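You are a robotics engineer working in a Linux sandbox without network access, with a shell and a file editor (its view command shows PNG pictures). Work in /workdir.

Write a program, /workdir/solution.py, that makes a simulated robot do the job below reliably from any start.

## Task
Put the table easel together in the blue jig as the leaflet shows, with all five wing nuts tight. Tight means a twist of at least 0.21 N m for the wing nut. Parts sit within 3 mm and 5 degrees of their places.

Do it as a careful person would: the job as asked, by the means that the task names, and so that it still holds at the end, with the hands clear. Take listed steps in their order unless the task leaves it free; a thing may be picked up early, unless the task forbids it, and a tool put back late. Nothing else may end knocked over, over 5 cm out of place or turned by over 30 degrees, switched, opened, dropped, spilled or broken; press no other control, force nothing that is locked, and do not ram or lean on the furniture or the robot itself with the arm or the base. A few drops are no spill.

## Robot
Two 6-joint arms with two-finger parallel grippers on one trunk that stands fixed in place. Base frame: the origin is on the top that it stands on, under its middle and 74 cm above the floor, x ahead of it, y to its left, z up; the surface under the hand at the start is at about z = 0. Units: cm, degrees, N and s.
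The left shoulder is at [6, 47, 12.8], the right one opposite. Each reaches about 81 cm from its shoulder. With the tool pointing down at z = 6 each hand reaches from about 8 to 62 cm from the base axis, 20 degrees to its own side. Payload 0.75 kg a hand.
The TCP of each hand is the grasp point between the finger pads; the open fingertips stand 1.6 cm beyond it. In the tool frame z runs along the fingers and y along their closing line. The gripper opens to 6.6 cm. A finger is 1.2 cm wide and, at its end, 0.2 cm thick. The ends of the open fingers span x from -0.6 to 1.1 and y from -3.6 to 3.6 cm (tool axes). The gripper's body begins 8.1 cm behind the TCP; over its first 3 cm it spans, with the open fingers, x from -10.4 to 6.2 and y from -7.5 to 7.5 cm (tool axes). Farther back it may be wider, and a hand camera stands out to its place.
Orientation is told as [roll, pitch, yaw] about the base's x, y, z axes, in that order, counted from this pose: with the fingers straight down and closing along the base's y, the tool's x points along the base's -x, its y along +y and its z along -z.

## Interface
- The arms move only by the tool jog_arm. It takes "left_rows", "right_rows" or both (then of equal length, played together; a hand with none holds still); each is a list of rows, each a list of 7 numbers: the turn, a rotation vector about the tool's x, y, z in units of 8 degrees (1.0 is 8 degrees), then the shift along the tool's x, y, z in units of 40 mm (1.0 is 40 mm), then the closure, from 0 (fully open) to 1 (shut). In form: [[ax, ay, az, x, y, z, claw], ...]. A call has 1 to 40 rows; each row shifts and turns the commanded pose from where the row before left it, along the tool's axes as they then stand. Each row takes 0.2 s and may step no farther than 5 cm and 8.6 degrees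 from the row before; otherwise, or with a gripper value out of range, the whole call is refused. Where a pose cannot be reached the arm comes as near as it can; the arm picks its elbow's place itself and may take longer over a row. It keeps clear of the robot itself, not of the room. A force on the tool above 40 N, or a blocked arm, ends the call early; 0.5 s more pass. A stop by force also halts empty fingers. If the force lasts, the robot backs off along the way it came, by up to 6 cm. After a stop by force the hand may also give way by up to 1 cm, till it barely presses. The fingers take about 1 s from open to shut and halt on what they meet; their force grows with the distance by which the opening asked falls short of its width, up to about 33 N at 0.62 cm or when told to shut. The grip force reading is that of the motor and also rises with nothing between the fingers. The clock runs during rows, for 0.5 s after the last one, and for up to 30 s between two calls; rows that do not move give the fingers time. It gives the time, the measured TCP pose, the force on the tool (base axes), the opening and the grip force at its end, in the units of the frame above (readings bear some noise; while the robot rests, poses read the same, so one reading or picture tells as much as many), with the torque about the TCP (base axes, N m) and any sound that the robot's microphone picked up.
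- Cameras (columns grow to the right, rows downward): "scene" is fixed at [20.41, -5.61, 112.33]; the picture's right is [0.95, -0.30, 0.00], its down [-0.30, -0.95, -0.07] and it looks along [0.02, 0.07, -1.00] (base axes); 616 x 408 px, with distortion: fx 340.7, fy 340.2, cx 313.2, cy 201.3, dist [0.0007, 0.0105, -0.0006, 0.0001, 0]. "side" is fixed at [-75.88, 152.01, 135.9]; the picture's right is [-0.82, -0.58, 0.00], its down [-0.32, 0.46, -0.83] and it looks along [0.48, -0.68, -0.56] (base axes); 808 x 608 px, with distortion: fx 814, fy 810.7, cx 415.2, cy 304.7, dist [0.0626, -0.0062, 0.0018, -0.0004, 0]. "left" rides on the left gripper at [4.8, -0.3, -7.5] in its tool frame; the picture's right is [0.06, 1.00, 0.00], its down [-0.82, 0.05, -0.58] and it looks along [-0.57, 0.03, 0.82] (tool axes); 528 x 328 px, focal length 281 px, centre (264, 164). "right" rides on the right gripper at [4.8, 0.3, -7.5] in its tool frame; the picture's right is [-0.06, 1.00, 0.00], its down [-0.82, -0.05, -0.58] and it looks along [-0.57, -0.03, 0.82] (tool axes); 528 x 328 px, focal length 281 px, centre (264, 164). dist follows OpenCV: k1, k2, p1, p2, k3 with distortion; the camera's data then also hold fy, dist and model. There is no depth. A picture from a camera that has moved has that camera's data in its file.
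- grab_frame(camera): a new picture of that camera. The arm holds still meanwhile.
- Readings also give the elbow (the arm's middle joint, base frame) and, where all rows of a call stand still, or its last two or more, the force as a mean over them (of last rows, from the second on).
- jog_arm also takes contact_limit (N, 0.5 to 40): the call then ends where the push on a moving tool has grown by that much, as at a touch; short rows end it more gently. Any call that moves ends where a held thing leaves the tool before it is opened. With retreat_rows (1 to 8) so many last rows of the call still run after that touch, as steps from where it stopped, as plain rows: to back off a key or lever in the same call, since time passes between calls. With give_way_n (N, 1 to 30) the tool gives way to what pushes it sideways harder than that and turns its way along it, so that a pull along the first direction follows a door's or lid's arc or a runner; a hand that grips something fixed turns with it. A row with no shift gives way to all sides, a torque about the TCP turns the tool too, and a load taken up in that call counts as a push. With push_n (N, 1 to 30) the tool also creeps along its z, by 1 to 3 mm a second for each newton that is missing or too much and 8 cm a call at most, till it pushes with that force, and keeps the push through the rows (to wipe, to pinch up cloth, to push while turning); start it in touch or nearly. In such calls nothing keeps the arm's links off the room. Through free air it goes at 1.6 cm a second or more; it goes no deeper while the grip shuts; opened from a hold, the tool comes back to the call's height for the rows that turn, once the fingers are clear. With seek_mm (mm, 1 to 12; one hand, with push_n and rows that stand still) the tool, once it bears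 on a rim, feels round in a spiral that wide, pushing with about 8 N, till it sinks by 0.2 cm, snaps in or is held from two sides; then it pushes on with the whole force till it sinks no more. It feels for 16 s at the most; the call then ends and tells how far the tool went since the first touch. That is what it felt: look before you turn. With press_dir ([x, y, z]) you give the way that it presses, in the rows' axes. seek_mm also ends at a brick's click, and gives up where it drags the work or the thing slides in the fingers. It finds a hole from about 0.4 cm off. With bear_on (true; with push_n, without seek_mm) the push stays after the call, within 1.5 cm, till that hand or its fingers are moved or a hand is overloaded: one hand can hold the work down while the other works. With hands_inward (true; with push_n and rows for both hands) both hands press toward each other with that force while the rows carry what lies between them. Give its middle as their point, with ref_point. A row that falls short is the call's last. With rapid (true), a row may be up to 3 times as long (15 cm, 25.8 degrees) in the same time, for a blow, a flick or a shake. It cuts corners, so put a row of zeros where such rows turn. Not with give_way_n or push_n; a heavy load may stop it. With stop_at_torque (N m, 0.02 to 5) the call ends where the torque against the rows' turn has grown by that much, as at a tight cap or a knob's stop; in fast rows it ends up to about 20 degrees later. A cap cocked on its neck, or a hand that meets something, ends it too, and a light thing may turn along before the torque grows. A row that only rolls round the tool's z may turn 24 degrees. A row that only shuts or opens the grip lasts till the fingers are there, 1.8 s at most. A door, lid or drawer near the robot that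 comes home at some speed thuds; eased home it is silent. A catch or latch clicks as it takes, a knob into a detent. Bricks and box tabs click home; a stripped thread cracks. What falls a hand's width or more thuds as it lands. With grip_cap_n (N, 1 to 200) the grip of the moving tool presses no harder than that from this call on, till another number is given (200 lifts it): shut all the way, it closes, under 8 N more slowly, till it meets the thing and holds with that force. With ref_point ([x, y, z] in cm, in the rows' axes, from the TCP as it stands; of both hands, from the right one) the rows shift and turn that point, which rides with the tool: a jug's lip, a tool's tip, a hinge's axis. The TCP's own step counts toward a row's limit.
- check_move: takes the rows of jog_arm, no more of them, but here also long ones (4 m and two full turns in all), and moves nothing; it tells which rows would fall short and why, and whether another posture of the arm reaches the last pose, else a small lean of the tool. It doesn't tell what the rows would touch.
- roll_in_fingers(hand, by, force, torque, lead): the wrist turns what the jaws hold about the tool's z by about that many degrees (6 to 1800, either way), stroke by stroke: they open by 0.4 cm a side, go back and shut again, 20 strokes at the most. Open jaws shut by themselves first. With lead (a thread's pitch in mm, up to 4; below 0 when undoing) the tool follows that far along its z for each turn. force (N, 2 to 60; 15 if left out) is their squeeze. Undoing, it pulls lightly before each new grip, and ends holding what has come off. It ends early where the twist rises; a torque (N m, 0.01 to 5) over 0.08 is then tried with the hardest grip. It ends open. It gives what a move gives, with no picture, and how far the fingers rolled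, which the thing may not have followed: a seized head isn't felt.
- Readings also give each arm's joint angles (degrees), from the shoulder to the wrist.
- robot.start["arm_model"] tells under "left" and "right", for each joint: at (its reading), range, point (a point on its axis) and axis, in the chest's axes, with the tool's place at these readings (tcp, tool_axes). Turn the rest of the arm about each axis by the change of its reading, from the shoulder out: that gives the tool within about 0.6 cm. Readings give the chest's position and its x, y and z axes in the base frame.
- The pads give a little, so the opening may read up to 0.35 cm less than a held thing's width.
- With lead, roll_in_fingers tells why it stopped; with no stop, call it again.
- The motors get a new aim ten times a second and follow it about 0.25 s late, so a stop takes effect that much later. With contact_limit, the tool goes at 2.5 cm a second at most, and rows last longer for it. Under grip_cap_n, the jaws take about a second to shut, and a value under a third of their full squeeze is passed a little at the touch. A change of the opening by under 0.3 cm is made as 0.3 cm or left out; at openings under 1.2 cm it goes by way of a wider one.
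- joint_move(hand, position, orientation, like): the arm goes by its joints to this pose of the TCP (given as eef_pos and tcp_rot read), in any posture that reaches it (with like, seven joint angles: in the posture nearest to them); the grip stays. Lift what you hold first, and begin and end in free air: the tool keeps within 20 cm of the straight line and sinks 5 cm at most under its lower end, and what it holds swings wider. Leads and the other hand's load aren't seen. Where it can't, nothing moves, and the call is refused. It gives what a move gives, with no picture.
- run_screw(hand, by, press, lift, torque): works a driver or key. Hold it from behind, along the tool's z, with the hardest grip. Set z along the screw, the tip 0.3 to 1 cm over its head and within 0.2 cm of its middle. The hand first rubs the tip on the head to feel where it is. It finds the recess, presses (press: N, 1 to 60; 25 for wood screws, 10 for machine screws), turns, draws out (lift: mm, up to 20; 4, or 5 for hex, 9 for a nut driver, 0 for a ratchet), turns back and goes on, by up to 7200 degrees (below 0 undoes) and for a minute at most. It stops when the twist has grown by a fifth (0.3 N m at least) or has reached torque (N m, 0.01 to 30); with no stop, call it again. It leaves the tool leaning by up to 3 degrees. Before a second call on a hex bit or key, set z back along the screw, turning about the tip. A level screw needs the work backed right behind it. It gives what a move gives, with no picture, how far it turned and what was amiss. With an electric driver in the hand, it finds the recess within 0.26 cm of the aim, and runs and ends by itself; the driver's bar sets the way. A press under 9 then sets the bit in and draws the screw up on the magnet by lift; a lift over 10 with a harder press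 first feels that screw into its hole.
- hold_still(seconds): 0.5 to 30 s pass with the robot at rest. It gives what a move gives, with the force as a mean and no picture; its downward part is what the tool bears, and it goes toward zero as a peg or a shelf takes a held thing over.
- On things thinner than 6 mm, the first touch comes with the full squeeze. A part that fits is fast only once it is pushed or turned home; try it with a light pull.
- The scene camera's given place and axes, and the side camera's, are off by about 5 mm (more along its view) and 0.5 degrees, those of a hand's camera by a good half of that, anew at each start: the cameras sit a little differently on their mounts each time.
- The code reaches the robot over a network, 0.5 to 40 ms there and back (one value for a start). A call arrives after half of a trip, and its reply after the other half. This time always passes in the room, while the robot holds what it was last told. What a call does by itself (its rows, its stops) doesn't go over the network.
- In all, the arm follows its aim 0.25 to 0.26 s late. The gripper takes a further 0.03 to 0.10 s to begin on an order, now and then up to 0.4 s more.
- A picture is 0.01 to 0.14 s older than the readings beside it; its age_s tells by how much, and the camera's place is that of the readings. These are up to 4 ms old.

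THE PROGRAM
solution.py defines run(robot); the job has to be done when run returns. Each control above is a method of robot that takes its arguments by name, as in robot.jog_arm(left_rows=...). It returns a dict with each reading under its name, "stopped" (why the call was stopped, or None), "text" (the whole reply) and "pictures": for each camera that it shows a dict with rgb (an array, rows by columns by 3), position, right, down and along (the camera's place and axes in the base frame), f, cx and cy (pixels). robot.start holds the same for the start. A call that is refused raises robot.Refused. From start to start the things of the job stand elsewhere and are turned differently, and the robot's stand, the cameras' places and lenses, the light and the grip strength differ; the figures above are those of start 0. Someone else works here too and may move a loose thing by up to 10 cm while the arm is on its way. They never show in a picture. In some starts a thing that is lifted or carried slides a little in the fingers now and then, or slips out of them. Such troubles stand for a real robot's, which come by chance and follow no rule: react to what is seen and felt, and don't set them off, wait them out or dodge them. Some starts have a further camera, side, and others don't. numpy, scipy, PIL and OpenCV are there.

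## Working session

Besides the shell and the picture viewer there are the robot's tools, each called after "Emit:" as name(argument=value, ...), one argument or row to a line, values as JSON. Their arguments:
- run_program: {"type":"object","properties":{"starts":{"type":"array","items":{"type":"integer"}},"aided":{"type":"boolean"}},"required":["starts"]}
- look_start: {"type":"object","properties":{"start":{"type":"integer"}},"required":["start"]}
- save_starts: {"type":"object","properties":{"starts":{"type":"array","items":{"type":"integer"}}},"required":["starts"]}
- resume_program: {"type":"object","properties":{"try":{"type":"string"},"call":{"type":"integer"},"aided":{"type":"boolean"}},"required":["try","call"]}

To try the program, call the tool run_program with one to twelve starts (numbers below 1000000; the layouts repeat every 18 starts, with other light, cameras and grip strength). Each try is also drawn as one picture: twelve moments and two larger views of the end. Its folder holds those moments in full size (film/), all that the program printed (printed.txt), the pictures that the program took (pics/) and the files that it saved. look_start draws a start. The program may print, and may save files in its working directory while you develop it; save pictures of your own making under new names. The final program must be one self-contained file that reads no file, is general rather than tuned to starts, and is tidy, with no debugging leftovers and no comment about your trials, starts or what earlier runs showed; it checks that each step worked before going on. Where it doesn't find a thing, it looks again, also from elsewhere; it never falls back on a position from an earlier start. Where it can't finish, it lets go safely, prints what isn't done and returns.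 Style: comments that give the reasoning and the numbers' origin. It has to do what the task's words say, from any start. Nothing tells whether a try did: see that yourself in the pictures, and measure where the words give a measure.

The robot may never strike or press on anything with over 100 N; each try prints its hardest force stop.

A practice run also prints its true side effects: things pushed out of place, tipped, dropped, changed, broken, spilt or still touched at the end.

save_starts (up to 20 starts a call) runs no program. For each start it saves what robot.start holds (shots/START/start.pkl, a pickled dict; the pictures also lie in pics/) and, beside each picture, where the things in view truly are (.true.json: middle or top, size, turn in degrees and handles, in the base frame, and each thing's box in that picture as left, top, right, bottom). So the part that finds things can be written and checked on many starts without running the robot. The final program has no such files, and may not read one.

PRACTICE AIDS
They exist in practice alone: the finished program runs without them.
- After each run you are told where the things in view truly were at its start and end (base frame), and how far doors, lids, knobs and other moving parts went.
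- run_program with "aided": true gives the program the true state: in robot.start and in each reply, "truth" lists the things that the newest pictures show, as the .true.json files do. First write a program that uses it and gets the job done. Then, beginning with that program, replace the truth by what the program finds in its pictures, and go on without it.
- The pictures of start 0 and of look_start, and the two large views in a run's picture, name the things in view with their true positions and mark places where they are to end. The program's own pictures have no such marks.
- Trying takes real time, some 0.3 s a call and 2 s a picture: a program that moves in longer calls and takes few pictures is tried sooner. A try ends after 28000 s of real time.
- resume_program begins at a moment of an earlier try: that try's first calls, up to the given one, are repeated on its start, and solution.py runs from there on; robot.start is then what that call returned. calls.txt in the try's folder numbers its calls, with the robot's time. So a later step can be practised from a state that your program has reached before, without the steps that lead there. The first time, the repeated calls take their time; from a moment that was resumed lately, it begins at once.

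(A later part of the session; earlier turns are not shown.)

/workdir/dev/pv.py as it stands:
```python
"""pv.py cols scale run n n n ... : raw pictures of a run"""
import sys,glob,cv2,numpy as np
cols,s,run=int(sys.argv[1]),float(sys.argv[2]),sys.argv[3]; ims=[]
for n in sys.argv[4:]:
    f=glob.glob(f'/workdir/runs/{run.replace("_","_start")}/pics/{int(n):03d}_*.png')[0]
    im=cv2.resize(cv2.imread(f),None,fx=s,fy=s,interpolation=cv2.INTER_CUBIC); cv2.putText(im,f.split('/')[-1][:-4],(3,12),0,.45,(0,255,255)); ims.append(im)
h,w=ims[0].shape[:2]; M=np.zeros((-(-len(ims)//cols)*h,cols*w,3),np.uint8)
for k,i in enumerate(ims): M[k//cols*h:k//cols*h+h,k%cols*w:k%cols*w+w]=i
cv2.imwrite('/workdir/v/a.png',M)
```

Emit:
run_program(
  starts=[283,284,285,286,287,288,289,290,291,292,293,294],
)

```text
start 283: the program ran to its end; ended at 2035 s after 1443 calls; force stops 0; side effects: none; picture: runs/047_start283/film.png
truly, at the start (base frame, cm): picture ledge middle [37.9, -24.5, 3.8], turned 154.0 degrees; head rail middle [37.4, -32.5, 3.0], turned 0.0 degrees; easel leg middle [38.4, 41.7, 1.7], turned -91.0 degrees; easel leg middle [38.3, 36.1, 1.7], turned -91.0 degrees; easel mast middle [38.4, 30.5, 1.7], turned -91.0 degrees; hinged prop middle [48.2, 24.8, 1.5], turned -91.0 degrees; thick washer middle [46.4, -41.3, 2.1], turned -90.0 degrees; wing nut middle [24.3, -33.0, 1.6], turned -46.0 degrees; wing nut middle [29.1, -39.3, 1.6], turned 108.0 degrees; wing nut middle [49.9, -43.7, 1.6], turned -114.0 degrees; wing nut middle [50.9, -34.2, 1.6], turned -137.0 degrees; wing nut middle [42.4, -37.1, 1.6], turned 15.0 degrees; easel jig middle [35.5, -1.6, 2.4], turned -90.0 degrees; prop leg middle [36.0, 25.0, 1.6], turned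 to 0.0 degrees (shut 0.0, open 30.0); rail board middle [37.4, -35.3, 1.0], turned -90.0 degrees; easel leaflet middle [64.7, -2.6, 13.3], turned -86.0 degrees
truly, at the end (base frame, cm): picture ledge middle [26.8, -1.7, 4.3], turned 90.0 degrees; head rail middle [44.8, -1.5, 5.7], turned 90.0 degrees; easel leg middle [34.0, 6.3, 5.5], turned -99.0 degrees; easel leg middle [34.2, -9.5, 5.5], turned -79.0 degrees; easel mast middle [38.6, -1.6, 5.5], turned -89.0 degrees; hinged prop middle [43.7, -1.5, 6.5], turned -89.0 degrees; thick washer middle [44.7, -1.5, 6.5], turned -174.0 degrees; wing nut middle [26.8, -10.9, 7.0], turned -38.0 degrees; wing nut middle [26.7, 7.5, 7.0], turned -5.0 degrees; wing nut middle [44.7, 4.5, 7.0], turned -86.0 degrees; wing nut middle [44.8, -1.5, 7.6], turned -56.0 degrees; wing nut middle [44.8, -7.5, 7.0], turned 144.0 degrees; leg board middle [38.4, 33.3, 0.6], turned -91.0 degrees; rail board middle [37.5, -35.2, 1.0], turned -90.0 degrees; prop leg middle [31.5, -1.7, 6.6], turned to 0.0 degrees (shut 0.0, open 30.0); blue team shirt middle [65.4, 37.1, 3.1], its own corners (two of the hem, then the upper outer ends) [[68.6, 38.2, 0.9], [66.0, 38.9, 0.1], [59.6, 45.7, 0.1], [68.1, 27.1, 0.2]], the middle of its top edge [61.0, 35.4, 0.2], 21% lying open
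truly, parts that move: prop leg turns from 0 (shut) to 30 (open) degrees: 0 at the start, 0 to 0 on the way, 0 at the end
Trouble with the left leg: the leg is no longer where it was.
Trouble with the ledge's left nut: the fork has slipped off the nut.
The easel is together, with all five nuts tight.

start 284: the program ran to its end; ended at 2099 s after 1505 calls; force stops 0; side effects: none; picture: runs/047_start284/film.png
truly, at the start (base frame, cm): picture ledge middle [28.0, -31.1, 3.8], turned 0.0 degrees; head rail middle [28.0, -36.3, 3.0], turned 0.0 degrees; easel leg middle [25.1, 37.4, 1.7], turned -88.0 degrees; easel leg middle [25.4, 31.8, 1.7], turned -88.0 degrees; easel mast middle [25.7, 26.2, 1.7], turned -88.0 degrees; hinged prop middle [35.9, 21.1, 1.5], turned -88.0 degrees; thick washer middle [37.0, -45.1, 2.1], turned -90.0 degrees; wing nut middle [10.0, -32.0, 0.5], turned -41.0 degrees; wing nut middle [18.5, -46.9, 1.6], turned 44.0 degrees; wing nut middle [39.3, -49.7, 1.6], turned -69.0 degrees; wing nut middle [24.0, -48.3, 1.6], turned -128.0 degrees; wing nut middle [17.3, -25.8, 0.9], turned 5.0 degrees; blue team shirt middle [55.4, 32.0, 3.1], its own corners (two of the hem, then the upper outer ends) [[58.6, 33.2, 0.9], [56.0, 33.8, 0.1], [49.6, 40.7, 0.1], [58.1, 22.1, 0.2]], the middle of its top edge [51.0, 30.4, 0.2], 21% lying open; leg board middle [25.6, 29.0, 0.6], turned -88.0 degrees; rail board middle [28.0, -39.1, 1.0], turned -90.0 degrees; prop leg middle [23.7, 20.6, 1.6], turned to 0.0 degrees (shut 0.0, open 30.0)
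truly, at the end (base frame, cm): picture ledge middle [16.5, -6.2, 4.3], turned 89.0 degrees; head rail middle [34.5, -6.4, 5.7], turned 89.0 degrees; easel leg middle [23.9, 1.5, 5.5], turned -101.0 degrees; easel leg middle [23.8, -14.3, 5.5], turned -80.0 degrees; easel mast middle [28.3, -6.4, 5.5], turned -91.0 degrees; hinged prop middle [33.4, -6.4, 6.5], turned -91.0 degrees; thick washer middle [34.4, -6.4, 6.5], turned -94.0 degrees; wing nut middle [34.4, -12.4, 7.0], turned -34.0 degrees; wing nut middle [34.5, -6.4, 7.6], turned -36.0 degrees; wing nut middle [34.5, -0.4, 7.0], turned 133.0 degrees; wing nut middle [16.5, 3.0, 7.0], turned -69.0 degrees; wing nut middle [16.4, -15.4, 7.0], turned -74.0 degrees; rail board middle [27.9, -39.1, 1.0], turned -90.0 degrees; leg board middle [25.6, 29.0, 0.6], turned -88.0 degrees; blue team shirt middle [55.4, 32.0, 3.1], its own corners (two of the hem, then the upper outer ends) [[58.6, 33.2, 0.9], [56.0, 33.8, 0.1], [49.6, 40.7, 0.1], [58.1, 22.1, 0.2]], the middle of its top edge [51.0, 30.4, 0.2], 21% lying open; prop leg middle [21.3, -6.3, 6.6], turned to 0.0 degrees (shut 0.0, open 30.0)
truly, parts that move: prop leg turns from 0 (shut) to 30 (open) degrees: 0 at the start, 0 to 0 on the way, 0 at the end
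Trouble with the middle nut: the nut has rolled away.
Trouble with the head rail's left nut: the right arm was stopped in row 1 (right hand): the held thing left the tool; the commanded pose is now the measured one.
The easel is together, with all five nuts tight.

start 285: the program ran to its end; ended at 2242 s after 1539 calls; force stops 0; side effects: none; picture: runs/047_start285/film.png
truly, at the start (base frame, cm): picture ledge middle [37.7, -23.9, 3.8], turned 2.0 degrees; head rail middle [45.0, -27.3, 3.0], turned 0.0 degrees; easel leg middle [34.8, 39.7, 1.7], turned -91.0 degrees; easel leg middle [34.7, 34.1, 1.7], turned -91.0 degrees; easel mast middle [34.6, 28.5, 1.7], turned -91.0 degrees; hinged prop middle [37.5, 23.0, 1.5], turned -70.0 degrees; wing nut middle [23.4, -28.7, 1.0], turned 102.0 degrees; wing nut middle [45.5, -32.7, 1.6], turned 33.0 degrees; wing nut middle [29.5, -28.5, 1.6], turned 133.0 degrees; wing nut middle [28.5, -43.2, 1.6], turned 28.0 degrees; wing nut middle [41.5, -44.1, 0.8], turned 114.0 degrees; easel jig middle [35.5, -1.6, 2.4], turned -90.0 degrees; prop leg middle [26.1, 18.9, 1.6], turned to 0.0 degrees (shut 0.0, open 30.0); rail board middle [38.0, -31.9, 1.0], turned -88.0 degrees; leg board middle [34.7, 31.3, 0.6], turned -91.0 degrees; easel leaflet middle [64.6, -3.4, 13.3], turned -89.0 degrees
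truly, at the end (base frame, cm): picture ledge middle [27.7, 0.3, 4.3], turned 90.0 degrees; head rail middle [45.7, 0.1, 5.7], turned 90.0 degrees; easel leg middle [35.0, 8.1, 5.5], turned -100.0 degrees; easel leg middle [35.0, -7.7, 5.5], turned -80.0 degrees; easel mast middle [39.6, 0.2, 5.5], turned -90.0 degrees; hinged prop middle [44.7, 0.2, 6.5], turned -92.0 degrees; thick washer middle [45.7, 0.2, 6.5], turned -45.0 degrees; wing nut middle [45.7, -5.9, 7.0], turned 161.0 degrees; wing nut middle [45.7, 0.1, 7.6], turned 7.0 degrees; wing nut middle [27.7, -8.9, 7.0], turned -43.0 degrees; wing nut middle [27.8, 9.5, 7.0], turned 39.0 degrees; wing nut middle [45.8, 6.1, 7.0], turned 136.0 degrees; leg board middle [34.7, 31.3, 0.6], turned -91.0 degrees; rail board middle [38.0, -31.8, 1.0], turned -88.0 degrees; prop leg middle [32.6, 0.7, 6.6], turned to 0.0 degrees (shut 0.0, open 30.0); blue team shirt middle [65.4, 37.0, 3.1], its own corners (two of the hem, then the upper outer ends) [[68.6, 38.2, 0.9], [66.0, 38.8, 0.1], [59.6, 45.7, 0.1], [68.1, 27.1, 0.2]], the middle of its top edge [61.0, 35.4, 0.2], 21% lying open
truly, parts that move: prop leg turns from 0 (shut) to 30 (open) degrees: 0 at the start, 0 to 0 on the way, 0 at the end
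The easel is together, with all five nuts tight.

start 286: the program ran to its end; ended at 1991 s after 1437 calls; force stops 0; side effects: none; picture: runs/047_start286/film.png
truly, at the start (base frame, cm): picture ledge middle [38.0, -31.3, 3.8], turned 1.0 degrees; head rail middle [38.1, -36.5, 3.0], turned 1.0 degrees; easel leg middle [29.8, 37.1, 1.7], turned -73.0 degrees; easel leg middle [35.4, 28.3, 1.7], turned -96.0 degrees; easel mast middle [35.0, 22.7, 1.7], turned -96.0 degrees; hinged prop middle [44.3, 16.2, 1.5], turned -96.0 degrees; thick washer middle [47.3, -45.1, 2.1], turned -89.0 degrees; wing nut middle [18.5, -40.6, 0.5], turned 55.0 degrees; wing nut middle [34.7, -47.3, 1.6], turned 105.0 degrees; wing nut middle [29.1, -26.3, 0.9], turned -9.0 degrees; wing nut middle [42.8, -48.7, 1.6], turned -37.0 degrees; wing nut middle [49.1, -35.1, 1.6], turned -26.0 degrees; rail board middle [38.2, -39.3, 1.0], turned -89.0 degrees; leg board middle [35.2, 25.5, 0.6], turned -96.0 degrees; blue team shirt middle [65.4, 32.1, 3.1], its own corners (two of the hem, then the upper outer ends) [[68.6, 33.2, 0.9], [66.0, 33.9, 0.1], [59.6, 40.7, 0.1], [68.1, 22.1, 0.2]], the middle of its top edge [61.0, 30.4, 0.2], 21% lying open; easel jig middle [35.5, -6.6, 2.4], turned -90.0 degrees
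truly, at the end (base frame, cm): picture ledge middle [27.1, -5.9, 4.3], turned 90.0 degrees; head rail middle [45.1, -5.8, 5.7], turned 90.0 degrees; easel leg middle [34.3, 2.0, 5.5], turned -100.0 degrees; easel leg middle [34.4, -13.8, 5.5], turned -80.0 degrees; easel mast middle [38.9, -5.9, 5.5], turned -90.0 degrees; hinged prop middle [44.0, -5.8, 6.5], turned -91.0 degrees; thick washer middle [45.0, -5.8, 6.5], turned 158.0 degrees; wing nut middle [45.1, -5.8, 7.6], turned -139.0 degrees; wing nut middle [27.0, 3.3, 7.0], turned 146.0 degrees; wing nut middle [27.1, -15.1, 7.0], turned 146.0 degrees; wing nut middle [45.1, 0.2, 7.0], turned 10.0 degrees; wing nut middle [45.1, -11.8, 7.0], turned -39.0 degrees; rail board middle [38.2, -39.2, 1.0], turned -89.0 degrees; leg board middle [35.2, 25.5, 0.6], turned -96.0 degrees; prop leg middle [31.8, -5.6, 6.6], turned to 0.0 degrees (shut 0.0, open 30.0); easel jig middle [36.0, -5.9, 2.4], turned -90.0 degrees
truly, parts that move: prop leg turns from 0 (shut) to 30 (open) degrees: 0 at the start, 0 to 0 on the way, 0 at the end
The easel is together, with all five nuts tight.

start 287: the program ran to its end; ended at 1815 s after 1258 calls; force stops 0; side effects: none; picture: runs/047_start287/film.png
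truly, at the start (base frame, cm): picture ledge middle [37.1, -24.2, 3.8], turned 0.0 degrees; head rail middle [37.1, -29.4, 3.0], turned 0.0 degrees; easel leg middle [34.5, 36.0, 1.7], turned -91.0 degrees; easel leg middle [34.4, 30.4, 1.7], turned -91.0 degrees; easel mast middle [34.5, 24.8, 1.7], turned -91.0 degrees; hinged prop middle [32.4, 19.2, 1.5], turned 90.0 degrees; thick washer middle [46.2, -38.2, 2.1], turned -90.0 degrees; wing nut middle [18.1, -32.8, 0.5], turned 175.0 degrees; wing nut middle [28.4, -45.3, 0.5], turned 17.0 degrees; wing nut middle [33.2, -35.0, 2.0], turned -50.0 degrees; wing nut middle [36.6, -40.7, 2.0], turned -30.0 degrees; wing nut middle [50.6, -30.5, 1.6], turned -126.0 degrees; easel jig middle [35.5, -1.6, 2.4], turned -90.0 degrees; rail board middle [37.1, -32.2, 1.0], turned -90.0 degrees; prop leg middle [44.6, 19.1, 1.6], turned to 0.0 degrees (shut 0.0, open 30.0); leg board middle [34.5, 27.6, 0.6], turned -91.0 degrees
truly, at the end (base frame, cm): picture ledge middle [26.9, -0.8, 4.3], turned 88.0 degrees; head rail middle [44.9, -1.3, 5.7], turned 88.0 degrees; easel leg middle [34.4, 6.9, 5.5], turned -102.0 degrees; easel leg middle [34.0, -8.9, 5.5], turned -82.0 degrees; easel mast middle [38.8, -1.2, 5.5], turned -92.0 degrees; hinged prop middle [43.9, -1.4, 6.5], turned -92.0 degrees; thick washer middle [44.9, -1.4, 6.5], turned -175.0 degrees; wing nut middle [44.9, -1.3, 7.6], turned 2.0 degrees; wing nut middle [45.1, 4.7, 7.0], turned 98.0 degrees; wing nut middle [44.7, -7.3, 7.0], turned 86.0 degrees; wing nut middle [27.2, 8.4, 7.0], turned -148.0 degrees; wing nut middle [26.6, -10.0, 7.0], turned 141.0 degrees; rail board middle [37.2, -32.2, 1.0], turned -90.0 degrees; leg board middle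 [34.5, 27.6, 0.6], turned -91.0 degrees; prop leg middle [31.7, -1.0, 6.6], turned to 0.0 degrees (shut 0.0, open 30.0); blue team shirt middle [65.4, 37.1, 3.1], its own corners (two of the hem, then the upper outer ends) [[68.6, 38.2, 0.9], [66.0, 38.9, 0.1], [59.6, 45.7, 0.1], [68.1, 27.1, 0.2]], the middle of its top edge [61.0, 35.4, 0.2], 21% lying open
truly, parts that move: prop leg turns from 0 (shut) to 30 (open) degrees: 0 at the start, 0 to 0 on the way, 0 at the end
The easel is together, with all five nuts tight.

start 288: the program ran to its end; ended at 2258 s after 1620 calls; force stops 0; side effects: none; picture: runs/047_start288/film.png
truly, at the start (base frame, cm): picture ledge middle [27.0, -21.9, 3.7], turned -154.0 degrees; head rail middle [33.0, -31.3, 3.0], turned 0.0 degrees; easel leg middle [32.0, 42.7, 1.7], turned -88.0 degrees; easel leg middle [32.3, 37.1, 1.7], turned -88.0 degrees; easel mast middle [32.6, 31.5, 1.7], turned -88.0 degrees; hinged prop middle [44.8, 27.4, 1.5], turned -68.0 degrees; wing nut middle [17.5, -38.3, 0.5], turned -100.0 degrees; wing nut middle [26.6, -46.2, 0.9], turned -134.0 degrees; wing nut middle [40.6, -26.3, 1.6], turned 7.0 degrees; wing nut middle [32.8, -46.0, 1.0], turned 153.0 degrees; wing nut middle [46.4, -34.7, 1.6], turned 20.0 degrees; easel jig middle [30.5, -1.6, 2.4], turned -90.0 degrees; prop leg middle [33.6, 22.8, 1.6], turned to 0.0 degrees (shut 0.0, open 30.0); rail board middle [33.0, -34.1, 1.0], turned -90.0 degrees; easel leaflet middle [61.5, -10.6, 13.3], turned -91.0 degrees; leg board middle [32.4, 34.3, 0.6], turned -88.0 degrees
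truly, at the end (base frame, cm): picture ledge middle [21.9, -0.9, 4.3], turned -90.0 degrees; head rail middle [39.9, -1.1, 5.7], turned 89.0 degrees; easel leg middle [29.2, 6.9, 5.5], turned -101.0 degrees; easel leg middle [29.2, -8.9, 5.5], turned -80.0 degrees; easel mast middle [33.8, -1.0, 5.5], turned -90.0 degrees; hinged prop middle [38.9, -1.0, 6.5], turned -90.0 degrees; thick washer middle [39.9, -1.0, 6.5], turned -175.0 degrees; wing nut middle [39.9, -1.1, 7.6], turned 20.0 degrees; wing nut middle [40.0, 4.9, 7.0], turned 143.0 degrees; wing nut middle [22.0, 8.3, 7.0], turned -153.0 degrees; wing nut middle [39.8, -7.1, 7.0], turned 144.0 degrees; leg board middle [32.4, 34.3, 0.6], turned -88.0 degrees; rail board middle [32.9, -32.6, 1.0], turned -91.0 degrees; blue team shirt middle [60.4, 37.1, 3.1], its own corners (two of the hem, then the upper outer ends) [[63.6, 38.2, 0.9], [61.0, 38.9, 0.1], [54.6, 45.7, 0.1], [63.1, 27.1, 0.2]], the middle of its top edge [56.0, 35.4, 0.2], 21% lying open; prop leg middle [26.8, -0.9, 6.6], turned to 0.0 degrees (shut 0.0, open 30.0); easel jig middle [30.9, -1.0, 2.4], turned -90.0 degrees
truly, parts that move: prop leg turns from 0 (shut) to 30 (open) degrees: 0 at the start, 0 to 0.1 on the way, 0 at the end
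Trouble with the middle nut: the right arm was stopped in row 21 (right hand): the held thing left the tool; the commanded pose is now the measured one.
The easel is together, with all five nuts tight.

start 289: the program ran to its end; ended at 2302 s after 1633 calls; force stops 0; side effects: none; picture: runs/047_start289/film.png
truly, at the start (base frame, cm): picture ledge middle [29.9, -24.0, 3.8], turned 20.0 degrees; head rail middle [33.0, -31.3, 3.0], turned 0.0 degrees; easel leg middle [25.1, 37.2, 1.7], turned -68.0 degrees; easel leg middle [29.9, 31.2, 1.7], turned -83.0 degrees; easel mast middle [30.7, 25.7, 1.7], turned -83.0 degrees; hinged prop middle [41.2, 21.4, 1.5], turned -83.0 degrees; thick washer middle [42.0, -40.1, 2.1], turned -90.0 degrees; wing nut middle [16.4, -35.5, 0.5], turned 141.0 degrees; wing nut middle [46.2, -32.6, 1.6], turned -51.0 degrees; wing nut middle [25.7, -43.0, 1.6], turned -43.0 degrees; wing nut middle [45.0, -46.4, 0.9], turned 94.0 degrees; wing nut middle [44.2, -25.7, 1.6], turned -22.0 degrees; easel jig middle [30.5, -1.6, 2.4], turned -90.0 degrees; prop leg middle [29.2, 19.8, 1.6], turned to 0.0 degrees (shut 0.0, open 30.0); easel leaflet middle [60.0, 1.3, 13.3], turned -86.0 degrees; rail board middle [33.0, -34.1, 1.0], turned -90.0 degrees
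truly, at the end (base frame, cm): picture ledge middle [21.7, -1.3, 4.3], turned 89.0 degrees; head rail middle [39.7, -1.6, 5.7], turned 89.0 degrees; easel leg middle [29.1, 6.5, 5.5], turned -101.0 degrees; easel leg middle [28.9, -9.3, 5.5], turned -81.0 degrees; easel mast middle [33.5, -1.6, 5.5], turned -91.0 degrees; hinged prop middle [38.7, -1.7, 6.5], turned -91.0 degrees; thick washer middle [39.6, -1.6, 6.5], turned 130.0 degrees; wing nut middle [39.7, -1.6, 7.6], turned 16.0 degrees; wing nut middle [39.5, -7.6, 7.0], turned -39.0 degrees; wing nut middle [21.9, 7.9, 7.0], turned 21.0 degrees; wing nut middle [39.8, 4.4, 7.0], turned 145.0 degrees; wing nut middle [21.5, -10.5, 7.0], turned -43.0 degrees; rail board middle [32.9, -34.0, 1.0], turned -90.0 degrees; leg board middle [30.3, 28.4, 0.6], turned -83.0 degrees; blue team shirt middle [60.4, 37.1, 3.1], its own corners (two of the hem, then the upper outer ends) [[63.6, 38.2, 0.9], [61.0, 38.9, 0.1], [54.6, 45.7, 0.1], [63.1, 27.1, 0.2]], the middle of its top edge [56.0, 35.4, 0.2], 21% lying open; prop leg middle [26.5, -1.4, 6.6], turned to 0.0 degrees (shut 0.0, open 30.0)
truly, parts that move: prop leg turns from 0 (shut) to 30 (open) degrees: 0 at the start, 0 to 0 on the way, 0 at the end
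Trouble with the head rail: the head rail is no longer where it was.
The easel is together, with all five nuts tight.

start 290: the program ran to its end; ended at 2000 s after 1406 calls; force stops 0; side effects: none; picture: runs/047_start290/film.png
truly, at the start (base frame, cm): picture ledge middle [38.0, -31.1, 3.8], turned 0.0 degrees; head rail middle [37.6, -49.5, 3.0], turned 2.0 degrees; easel leg middle [32.1, 37.2, 1.7], turned -98.0 degrees; easel leg middle [35.5, 28.3, 1.7], turned -98.0 degrees; easel mast middle [34.9, 22.7, 1.7], turned -98.0 degrees; hinged prop middle [43.9, 15.9, 1.5], turned -98.0 degrees; thick washer middle [47.0, -45.1, 2.1], turned -90.0 degrees; wing nut middle [20.2, -34.1, 0.5], turned -169.0 degrees; wing nut middle [50.4, -52.1, 0.9], turned -148.0 degrees; wing nut middle [48.1, -41.4, 1.6], turned -179.0 degrees; wing nut middle [29.0, -43.0, 1.6], turned -114.0 degrees; wing nut middle [48.7, -24.3, 0.5], turned 32.0 degrees; rail board middle [38.0, -39.1, 1.0], turned -90.0 degrees; leg board middle [35.2, 25.5, 0.6], turned -98.0 degrees; blue team shirt middle [65.4, 32.0, 3.1], its own corners (two of the hem, then the upper outer ends) [[68.6, 33.2, 0.9], [66.0, 33.8, 0.1], [59.6, 40.7, 0.1], [68.1, 22.1, 0.2]], the middle of its top edge [61.0, 30.4, 0.2], 21% lying open; prop leg middle [31.9, 17.4, 1.6], turned to 0.0 degrees (shut 0.0, open 30.0)
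truly, at the end (base frame, cm): picture ledge middle [26.8, -6.1, 4.3], turned 90.0 degrees; head rail middle [44.7, -6.2, 5.7], turned 89.0 degrees; easel leg middle [34.2, 1.8, 5.5], turned -101.0 degrees; easel leg middle [34.0, -14.0, 5.5], turned -80.0 degrees; easel mast middle [38.6, -6.2, 5.5], turned -90.0 degrees; hinged prop middle [43.7, -6.2, 6.5], turned -90.0 degrees; thick washer middle [44.7, -6.2, 6.5], turned -91.0 degrees; wing nut middle [44.7, -12.2, 7.0], turned -41.0 degrees; wing nut middle [44.8, -0.2, 7.0], turned -171.0 degrees; wing nut middle [26.9, 3.1, 7.0], turned -35.0 degrees; wing nut middle [44.7, -6.2, 7.6], turned 152.0 degrees; wing nut middle [26.7, -15.3, 7.0], turned 146.0 degrees; rail board middle [37.3, -39.1, 1.0], turned -92.0 degrees; leg board middle [35.2, 25.5, 0.6], turned -98.0 degrees; prop leg middle [31.5, -6.1, 6.6], turned to 0.0 degrees (shut 0.0, open 30.0); easel jig middle [35.7, -6.2, 2.4], turned -90.0 degrees
truly, parts that move: prop leg turns from 0 (shut) to 30 (open) degrees: 0 at the start, 0 to 0.1 on the way, 0 at the end
The easel is together, with all five nuts tight.

start 291: the program ran to its end; ended at 2294 s after 1620 calls; force stops 0; side effects: none; picture: runs/047_start291/film.png
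truly, at the start (base frame, cm): picture ledge middle [38.7, -29.8, 3.8], turned -1.0 degrees; head rail middle [38.5, -35.0, 3.0], turned -1.0 degrees; easel leg middle [37.2, 34.3, 1.7], turned -98.0 degrees; easel leg middle [36.4, 28.7, 1.7], turned -98.0 degrees; easel mast middle [35.8, 23.2, 1.7], turned -98.0 degrees; hinged prop middle [44.8, 16.3, 1.5], turned -98.0 degrees; thick washer middle [47.3, -44.0, 2.1], turned -91.0 degrees; wing nut middle [21.6, -32.7, 0.5], turned 76.0 degrees; wing nut middle [51.4, -47.8, 1.6], turned -36.0 degrees; wing nut middle [32.2, -46.1, 1.6], turned -74.0 degrees; wing nut middle [38.9, -44.5, 1.6], turned -19.0 degrees; wing nut middle [51.4, -34.6, 1.6], turned -20.0 degrees; easel jig middle [35.5, -6.6, 2.4], turned -90.0 degrees; prop leg middle [32.8, 17.9, 1.6], turned to 0.0 degrees (shut 0.0, open 30.0); rail board middle [38.5, -37.8, 1.0], turned -91.0 degrees; leg board middle [36.1, 25.9, 0.6], turned -98.0 degrees
truly, at the end (base frame, cm): picture ledge middle [26.6, -6.3, 4.3], turned -91.0 degrees; head rail middle [44.6, -6.5, 5.7], turned 89.0 degrees; easel leg middle [33.9, 1.5, 5.5], turned -100.0 degrees; easel leg middle [33.9, -14.2, 5.5], turned -81.0 degrees; easel mast middle [38.4, -6.4, 5.5], turned -90.0 degrees; hinged prop middle [43.5, -6.5, 6.5], turned -91.0 degrees; thick washer middle [44.5, -6.5, 6.5], turned 103.0 degrees; wing nut middle [26.5, -15.5, 7.0], turned 134.0 degrees; wing nut middle [26.7, 2.9, 7.0], turned -34.0 degrees; wing nut middle [44.6, -6.5, 7.6], turned 158.0 degrees; wing nut middle [40.1, -8.6, 2.1], turned -92.0 degrees; wing nut middle [44.5, -12.5, 7.0], turned -34.0 degrees; rail board middle [38.1, -37.9, 1.0], turned -92.0 degrees; leg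 board middle [36.1, 25.9, 0.6], turned -98.0 degrees; prop leg middle [31.3, -6.4, 6.6], turned to 0.0 degrees (shut 0.0, open 30.0); easel jig middle [35.6, -6.4, 2.4], turned -90.0 degrees
truly, parts that move: prop leg turns from 0 (shut) to 30 (open) degrees: 0 at the start, 0 to 0.1 on the way, 0 at the end
Trouble with the middle nut: the nut does not get tight.
Trouble with the head rail's left nut: no hand can take the nut as it lies.
Trouble with the head rail's left nut: no hand can take the nut as it lies.
Trouble with the head rail's left nut: no hand can take the nut as it lies.
Trouble with the head rail's left nut: no hand can take the nut as it lies.
Trouble with the head rail's left nut: no hand can take the nut as it lies.
Trouble with the head rail's left nut: no hand can take the nut as it lies.
Trouble with the head rail's left nut: no hand can take the nut as it lies.
Not done: the head rail's left nut.

start 292: the program ran to its end; ended at 2362 s after 1664 calls; force stops 0; side effects: none; picture: runs/047_start292/film.png
truly, at the start (base frame, cm): picture ledge middle [35.3, -20.1, 2.7], turned 1.0 degrees; head rail middle [51.9, -28.6, 3.0], turned -16.0 degrees; easel leg middle [34.5, 36.8, 1.7], turned 91.0 degrees; easel leg middle [35.9, 31.0, 1.7], turned -83.0 degrees; easel mast middle [36.7, 25.4, 1.7], turned -83.0 degrees; hinged prop middle [42.6, 21.7, 1.5], turned 99.0 degrees; thick washer middle [47.0, -40.1, 2.1], turned -90.0 degrees; wing nut middle [23.3, -27.1, 0.9], turned 55.0 degrees; wing nut middle [37.4, -37.5, 1.6], turned 10.0 degrees; wing nut middle [38.2, -44.1, 1.6], turned 52.0 degrees; wing nut middle [43.3, -45.3, 1.4], turned 67.0 degrees; wing nut middle [46.8, -44.2, 1.6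], turned 106.0 degrees; easel jig middle [35.5, -1.6, 2.4], turned -90.0 degrees; rail board middle [38.0, -34.1, 1.0], turned -90.0 degrees; leg board middle [36.3, 28.2, 0.6], turned -83.0 degrees; easel leaflet middle [64.6, -0.8, 13.3], turned -91.0 degrees
truly, at the end (base frame, cm): picture ledge middle [28.0, 0.8, 4.3], turned 88.0 degrees; head rail middle [45.9, 0.1, 5.7], turned 88.0 degrees; easel leg middle [35.5, 8.4, 5.5], turned -102.0 degrees; easel leg middle [35.0, -7.4, 5.5], turned -82.0 degrees; easel mast middle [39.8, 0.3, 5.5], turned -92.0 degrees; hinged prop middle [45.0, 0.2, 6.5], turned -92.0 degrees; thick washer middle [45.9, 0.2, 6.5], turned 155.0 degrees; wing nut middle [27.6, -8.4, 7.0], turned -36.0 degrees; wing nut middle [45.7, -5.9, 7.0], turned 135.0 degrees; wing nut middle [45.9, 0.1, 7.6], turned -7.0 degrees; wing nut middle [46.2, 6.1, 7.0], turned -105.0 degrees; wing nut middle [28.3, 10.0, 7.0], turned 24.0 degrees; rail board middle [37.9, -34.1, 1.0], turned -90.0 degrees; leg board middle [36.3, 28.2, 0.6], turned -83.0 degrees; prop leg middle [32.8, 0.7, 6.6], turned to 0.0 degrees (shut 0.0, open 30.0); blue team shirt middle [65.4, 37.1, 3.1], its own corners (two of the hem, then the upper outer ends) [[68.6, 38.2, 0.9], [66.0, 38.9, 0.1], [59.6, 45.7, 0.1], [68.1, 27.1, 0.2]], the middle of its top edge [61.0, 35.4, 0.2], 21% lying open
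truly, parts that move: prop leg turns from 0 (shut) to 30 (open) degrees: 0 at the start, 0 to 0.1 on the way, 0 at the end
Trouble with the left leg: the leg is no longer where it was.
The easel is together, with all five nuts tight.

start 293: the program ran to its end; ended at 2289 s after 1620 calls; force stops 0; side effects: none; picture: runs/047_start293/film.png
truly, at the start (base frame, cm): picture ledge middle [32.6, -26.2, 3.8], turned -4.0 degrees; head rail middle [42.1, -32.7, 3.0], turned -175.0 degrees; easel leg middle [29.4, 40.2, 1.7], turned -97.0 degrees; easel leg middle [28.8, 34.6, 1.7], turned -97.0 degrees; easel mast middle [32.8, 28.2, 1.7], turned -101.0 degrees; hinged prop middle [37.4, 22.3, 1.5], turned -97.0 degrees; thick washer middle [40.6, -40.8, 2.1], turned -94.0 degrees; wing nut middle [13.4, -36.3, 0.5], turned -159.0 degrees; wing nut middle [35.5, -42.9, 1.6], turned 62.0 degrees; wing nut middle [25.7, -39.1, 1.6], turned -174.0 degrees; wing nut middle [44.8, -43.9, 1.6], turned -50.0 degrees; wing nut middle [24.0, -43.9, 1.6], turned -118.0 degrees; easel jig middle [30.5, -1.6, 2.4], turned -90.0 degrees; rail board middle [32.1, -34.2, 1.0], turned -94.0 degrees; prop leg middle [25.3, 23.7, 1.6], turned to 0.0 degrees (shut 0.0, open 30.0); easel leaflet middle [58.2, 1.9, 13.3], turned -92.0 degrees
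truly, at the end (base frame, cm): picture ledge middle [21.6, -2.0, 4.3], turned -89.0 degrees; head rail middle [39.6, -1.7, 5.7], turned -90.0 degrees; easel leg middle [28.8, 6.1, 5.5], turned -99.0 degrees; easel leg middle [29.1, -9.8, 5.5], turned -79.0 degrees; easel mast middle [33.5, -1.7, 5.5], turned -89.0 degrees; hinged prop middle [38.6, -1.7, 6.5], turned -89.0 degrees; thick washer middle [39.6, -1.6, 6.5], turned 120.0 degrees; wing nut middle [39.7, -7.7, 7.0], turned -39.0 degrees; wing nut middle [39.6, -1.7, 7.6], turned 25.0 degrees; wing nut middle [21.8, -11.2, 7.0], turned -72.0 degrees; wing nut middle [39.6, 4.3, 7.0], turned 141.0 degrees; wing nut middle [21.5, 7.2, 7.0], turned 14.0 degrees; rail board middle [32.1, -34.1, 1.0], turned -94.0 degrees; leg board middle [28.5, 31.8, 0.6], turned -97.0 degrees; blue team shirt middle [60.4, 37.1, 3.1], its own corners (two of the hem, then the upper outer ends) [[63.6, 38.2, 0.9], [61.0, 38.9, 0.1], [54.6, 45.7, 0.1], [63.1, 27.1, 0.2]], the middle of its top edge [56.0, 35.4, 0.2], 21% lying open; prop leg middle [26.5, -2.0, 6.6], turned to 0.0 degrees (shut 0.0, open 30.0)
truly, parts that move: prop leg turns from 0 (shut) to 30 (open) degrees: 0 at the start, 0 to 0 on the way, 0 at the end
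Trouble with the ledge's left nut: the fork has slipped off the nut.
Trouble with the head rail's left nut: the right arm was stopped in row 16 (right hand): the held thing left the tool; the commanded pose is now the measured one.
The easel is together, with all five nuts tight.

start 294: the program ran to its end; ended at 2148 s after 1499 calls; force stops 0; side effects: none; picture: runs/047_start294/film.png
truly, at the start (base frame, cm): picture ledge middle [34.0, -20.2, 2.7], turned -3.0 degrees; head rail middle [24.1, -28.1, 3.0], turned 174.0 degrees; easel leg middle [33.3, 39.4, 1.7], turned -92.0 degrees; easel leg middle [33.0, 33.8, 1.7], turned -92.0 degrees; easel mast middle [32.9, 28.2, 1.7], turned -92.0 degrees; hinged prop middle [36.8, 20.0, 1.7], turned -84.0 degrees; thick washer middle [43.0, -40.2, 2.1], turned -89.0 degrees; wing nut middle [20.5, -36.9, 1.6], turned -55.0 degrees; wing nut middle [37.9, -37.2, 1.6], turned -159.0 degrees; wing nut middle [33.6, -43.5, 1.6], turned -55.0 degrees; wing nut middle [47.3, -31.8, 1.6], turned 45.0 degrees; wing nut middle [39.2, -42.0, 1.6], turned -47.0 degrees; easel jig middle [30.5, -1.6, 2.4], turned -90.0 degrees; rail board middle [33.9, -34.3, 1.0], turned -89.0 degrees; prop leg middle [24.7, 18.8, 1.3], turned to 0.0 degrees (shut 0.0, open 30.0); easel leaflet middle [61.3, -6.5, 13.3], turned -89.0 degrees
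truly, at the end (base frame, cm): picture ledge middle [21.7, -1.4, 4.3], turned -91.0 degrees; head rail middle [39.7, -1.5, 5.7], turned 89.0 degrees; easel leg middle [29.0, 6.5, 5.5], turned -101.0 degrees; easel leg middle [28.9, -9.3, 5.5], turned -80.0 degrees; easel mast middle [33.6, -1.5, 5.5], turned -91.0 degrees; hinged prop middle [38.5, -1.6, 6.5], turned -91.0 degrees; thick washer middle [39.6, -1.6, 6.5], turned 156.0 degrees; wing nut middle [39.7, -1.5, 7.6], turned -161.0 degrees; wing nut middle [39.6, -7.5, 7.0], turned -34.0 degrees; wing nut middle [39.7, 4.5, 7.0], turned 137.0 degrees; wing nut middle [21.6, -10.6, 7.0], turned -34.0 degrees; wing nut middle [21.8, 7.8, 7.0], turned -6.0 degrees; rail board middle [33.8, -34.2, 1.0], turned -89.0 degrees; leg board middle [33.0, 31.0, 0.6], turned -92.0 degrees; blue team shirt middle [60.4, 37.1, 3.1], its own corners (two of the hem, then the upper outer ends) [[63.6, 38.2, 0.9], [61.0, 38.9, 0.1], [54.6, 45.7, 0.1], [63.1, 27.1, 0.2]], the middle of its top edge [56.0, 35.4, 0.2], 21% lying open; prop leg middle [26.4, -1.5, 6.6], turned to 0.0 degrees (shut 0.0, open 30.0)
truly, parts that move: prop leg turns from 0 (shut) to 30 (open) degrees: 0 at the start, 0 to 0 on the way, 0 at the end
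Trouble with the middle nut: the fingers did not close on the nut.
The easel is together, with all five nuts tight.
```

```bash
cd /workdir
grep -n grab_frame runs/047_start291/calls.txt | awk -F'[: ]' '$3>1380{printf "%s@%d ",$2,$3}'; echo; grep grab_frame runs/047_start288/calls.txt | tail -6
```

```text
1024@1383 1026@1388 1028@1392 1030@1399 1068@1443 1070@1448 1072@1457 1106@1494 1108@1498 1110@1507 1149@1551 1151@1556 1153@1561 1175@1587 1179@1590 1200@1608 1203@1611 1207@1617 1214@1632 1224@1654 1234@1677 1244@1699 1256@1719 1258@1722 1260@1727 1262@1730 1264@1735 1266@1739 1268@1750 1302@1787 1304@1792 1306@1801 1340@1838 1342@1842 1344@1851 1379@1892 1381@1896 1383@1902 1403@1925 1414@1934 1426@1944 1429@1948 1434@1957 1441@1972 1451@1994 1461@2016 1477@2049 1479@2052 1481@2057 1483@2059 1485@2060 1487@2062 1489@2066 1491@2069 1495@2079 1497@2082 1499@2085 1501@2088 1503@2090 1505@2092 1507@2093 1509@2097 1511@2102 1515@2114 1517@2117 1519@2120 1521@2123 1523@2125 1525@2127 1527@2129 1529@2133 1531@2137 1535@2146 1537@2150 1539@2153 1541@2155 1543@2157 1545@2159 1547@2161 1549@2165 1551@2168 1555@2177 1557@2180 1559@2183 1562@2192 1564@2196 1567@2206 1569@2208 1571@2210 1573@2212 1575@2216 1577@2220 1581@2232 1583@2234 1585@2238 1587@2241 1589@2243 1591@2244 1593@2246 1595@2250 1597@2254 1601@2264 1603@2267 1605@2270 1607@2273 1609@2275 1611@2277 1613@2278 1615@2282 1617@2285 
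1574 2157.5 s grab_frame
1584 2181.7 s grab_frame
1594 2205.9 s grab_frame
1604 2229.3 s grab_frame
1615 2248.4 s grab_frame
1617 2252.2 s grab_frame
```

View /workdir/runs/047_start291/film.png

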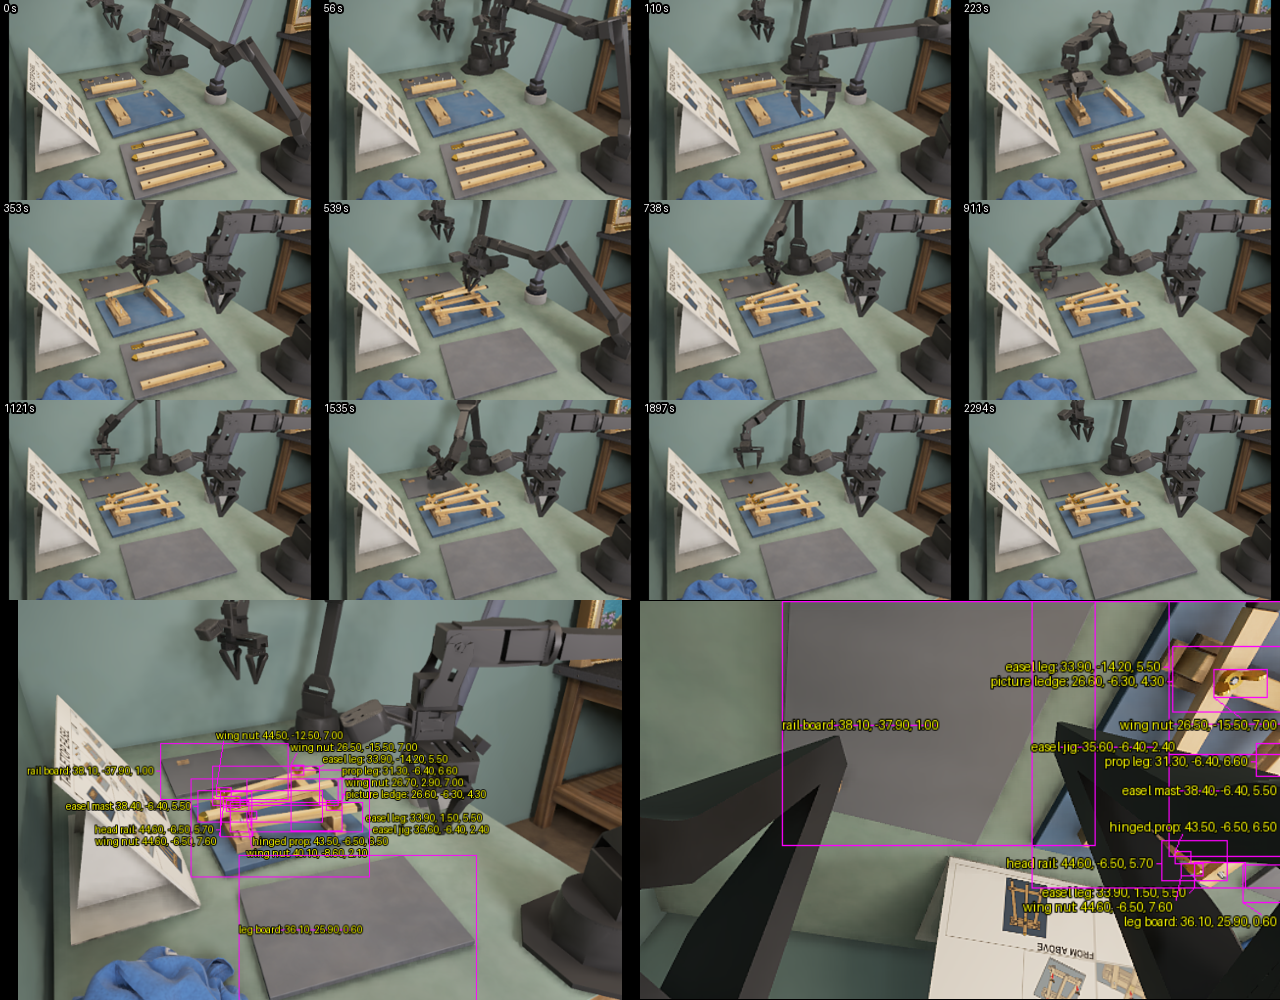

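```bash
cd /workdir; grep -n grab_frame runs/047_start291/calls.txt | awk -F'[: ]' '$3>1080&&$3<1400{printf "%s@%d ",$2,$3}'; echo; python dev/pv.py 2 1.0 047_288 1615 1617; cp v/a.png v/b288.png
```

```text
850@1098 852@1102 854@1108 856@1112 858@1121 893@1161 895@1165 897@1171 918@1195 927@1203 937@1211 940@1214 944@1220 951@1235 961@1257 971@1278 981@1301 985@1308 989@1315 993@1323 997@1330 1001@1337 1005@1345 1009@1352 1016@1367 1018@1370 1020@1373 1022@1379 1024@1383 1026@1388 1028@1392 1030@1399 Traceback (most recent call last):
  File "/workdir/dev/pv.py", line 5, in <module>
    f=glob.glob(f'/workdir/runs/{run.replace("_","_start")}/pics/{int(n):03d}_*.png')[0]
      ~~~~~~~~~~~~~~~~~~~~~~~~~~~~~~~~~~~~~~~~~~~~~~~~~~~~~~~~~~~~~~~~~~~~~~~~~~~~~~~^^^
IndexError: list index out of range
```

```bash
cd /workdir; ls runs/047_start288/pics | grep png | wc -l; ls runs/047_start288/pics | grep png | sort -n | tail -8;  ls runs/047_start291/pics | grep png | sort -n | tr '\n' ' ' | sed 's/_right.png//g; s/_left.png/L/g'; grep -c grab_frame runs/047_start291/calls.txt
```

```text
195
1632_left.png
1638_left.png
1645_left.png
1655_left.png
1665_left.png
1676_left.png
1687_left.png
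1689_left.png
000L 000 000_scene.png 000_side.png 005 007 010 012 015 017 020 022 024 027 029 032 034 037 042L 044L 047L 049L 052L 054L 057L 059L 061L 064L 067L 069L 072L 074L 077L 079L 082L 084L 088 109 119 140 142 144 167 176 190 204 224 226 229L 277 299 315 337 342 344 347L 368L 379L 402L 407L 409L 411L 432L 440L 465L 469L 471L 473L 494L 504L 516L 518L 525L 543L 547L 549L 552 554 556 577 580 607 609 611 614 616 655 657 659 680 692 703 706 712 719 730 740 758 760 762 764 766 804 806 808 829 841 853 856 860 868 878 889 907 909 911 913 916 951 953 955 977 986 996 999 1003 1010 1021 1031 1041 1046 1050 1054 1058 1062 1066 1070 1077 1079 1081 1084 1086 1088 1090 1092 1130 1132 1135 1169 1171 1173 1213 1215 1217 1239 1243 1264 1267 1272 1279 1289 1299 1309 1322 1324 1326 1328 1330 1332 1334 1368 1370 1373 1407 1409 1411 1446 1449 1451 1471 1482 1494 1497 1502 1509 1519 1530 1546 1548 1550 1552 1554 1556 1558 1560 1564 1566 1568 1570 1572 1574 1576 1578 1581 1585 1587 1589 1591 1593 1595 1597 1599 1601 1605 1607 1609 1611 1613 1615 1617 1619 1621 1625 1627 1629 1632L 1634L 1637 1639 1641 1643 1646 1648 1652 1654 1656 1658 1660 1662 1664 1666 1668 1672 1674 1676 1678 1680 1682 1684 1686 1688 247
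```

```bash
cd /workdir; python dev/pv.py 2 1.0 047_288 1687 1689; cp v/a.png v/b288.png; python dev/pv.py 3 0.8 047_291 977 986 996 999 1003 1010 1021 1031 1041 1046 1070 1084
```

```text
(no output)
```

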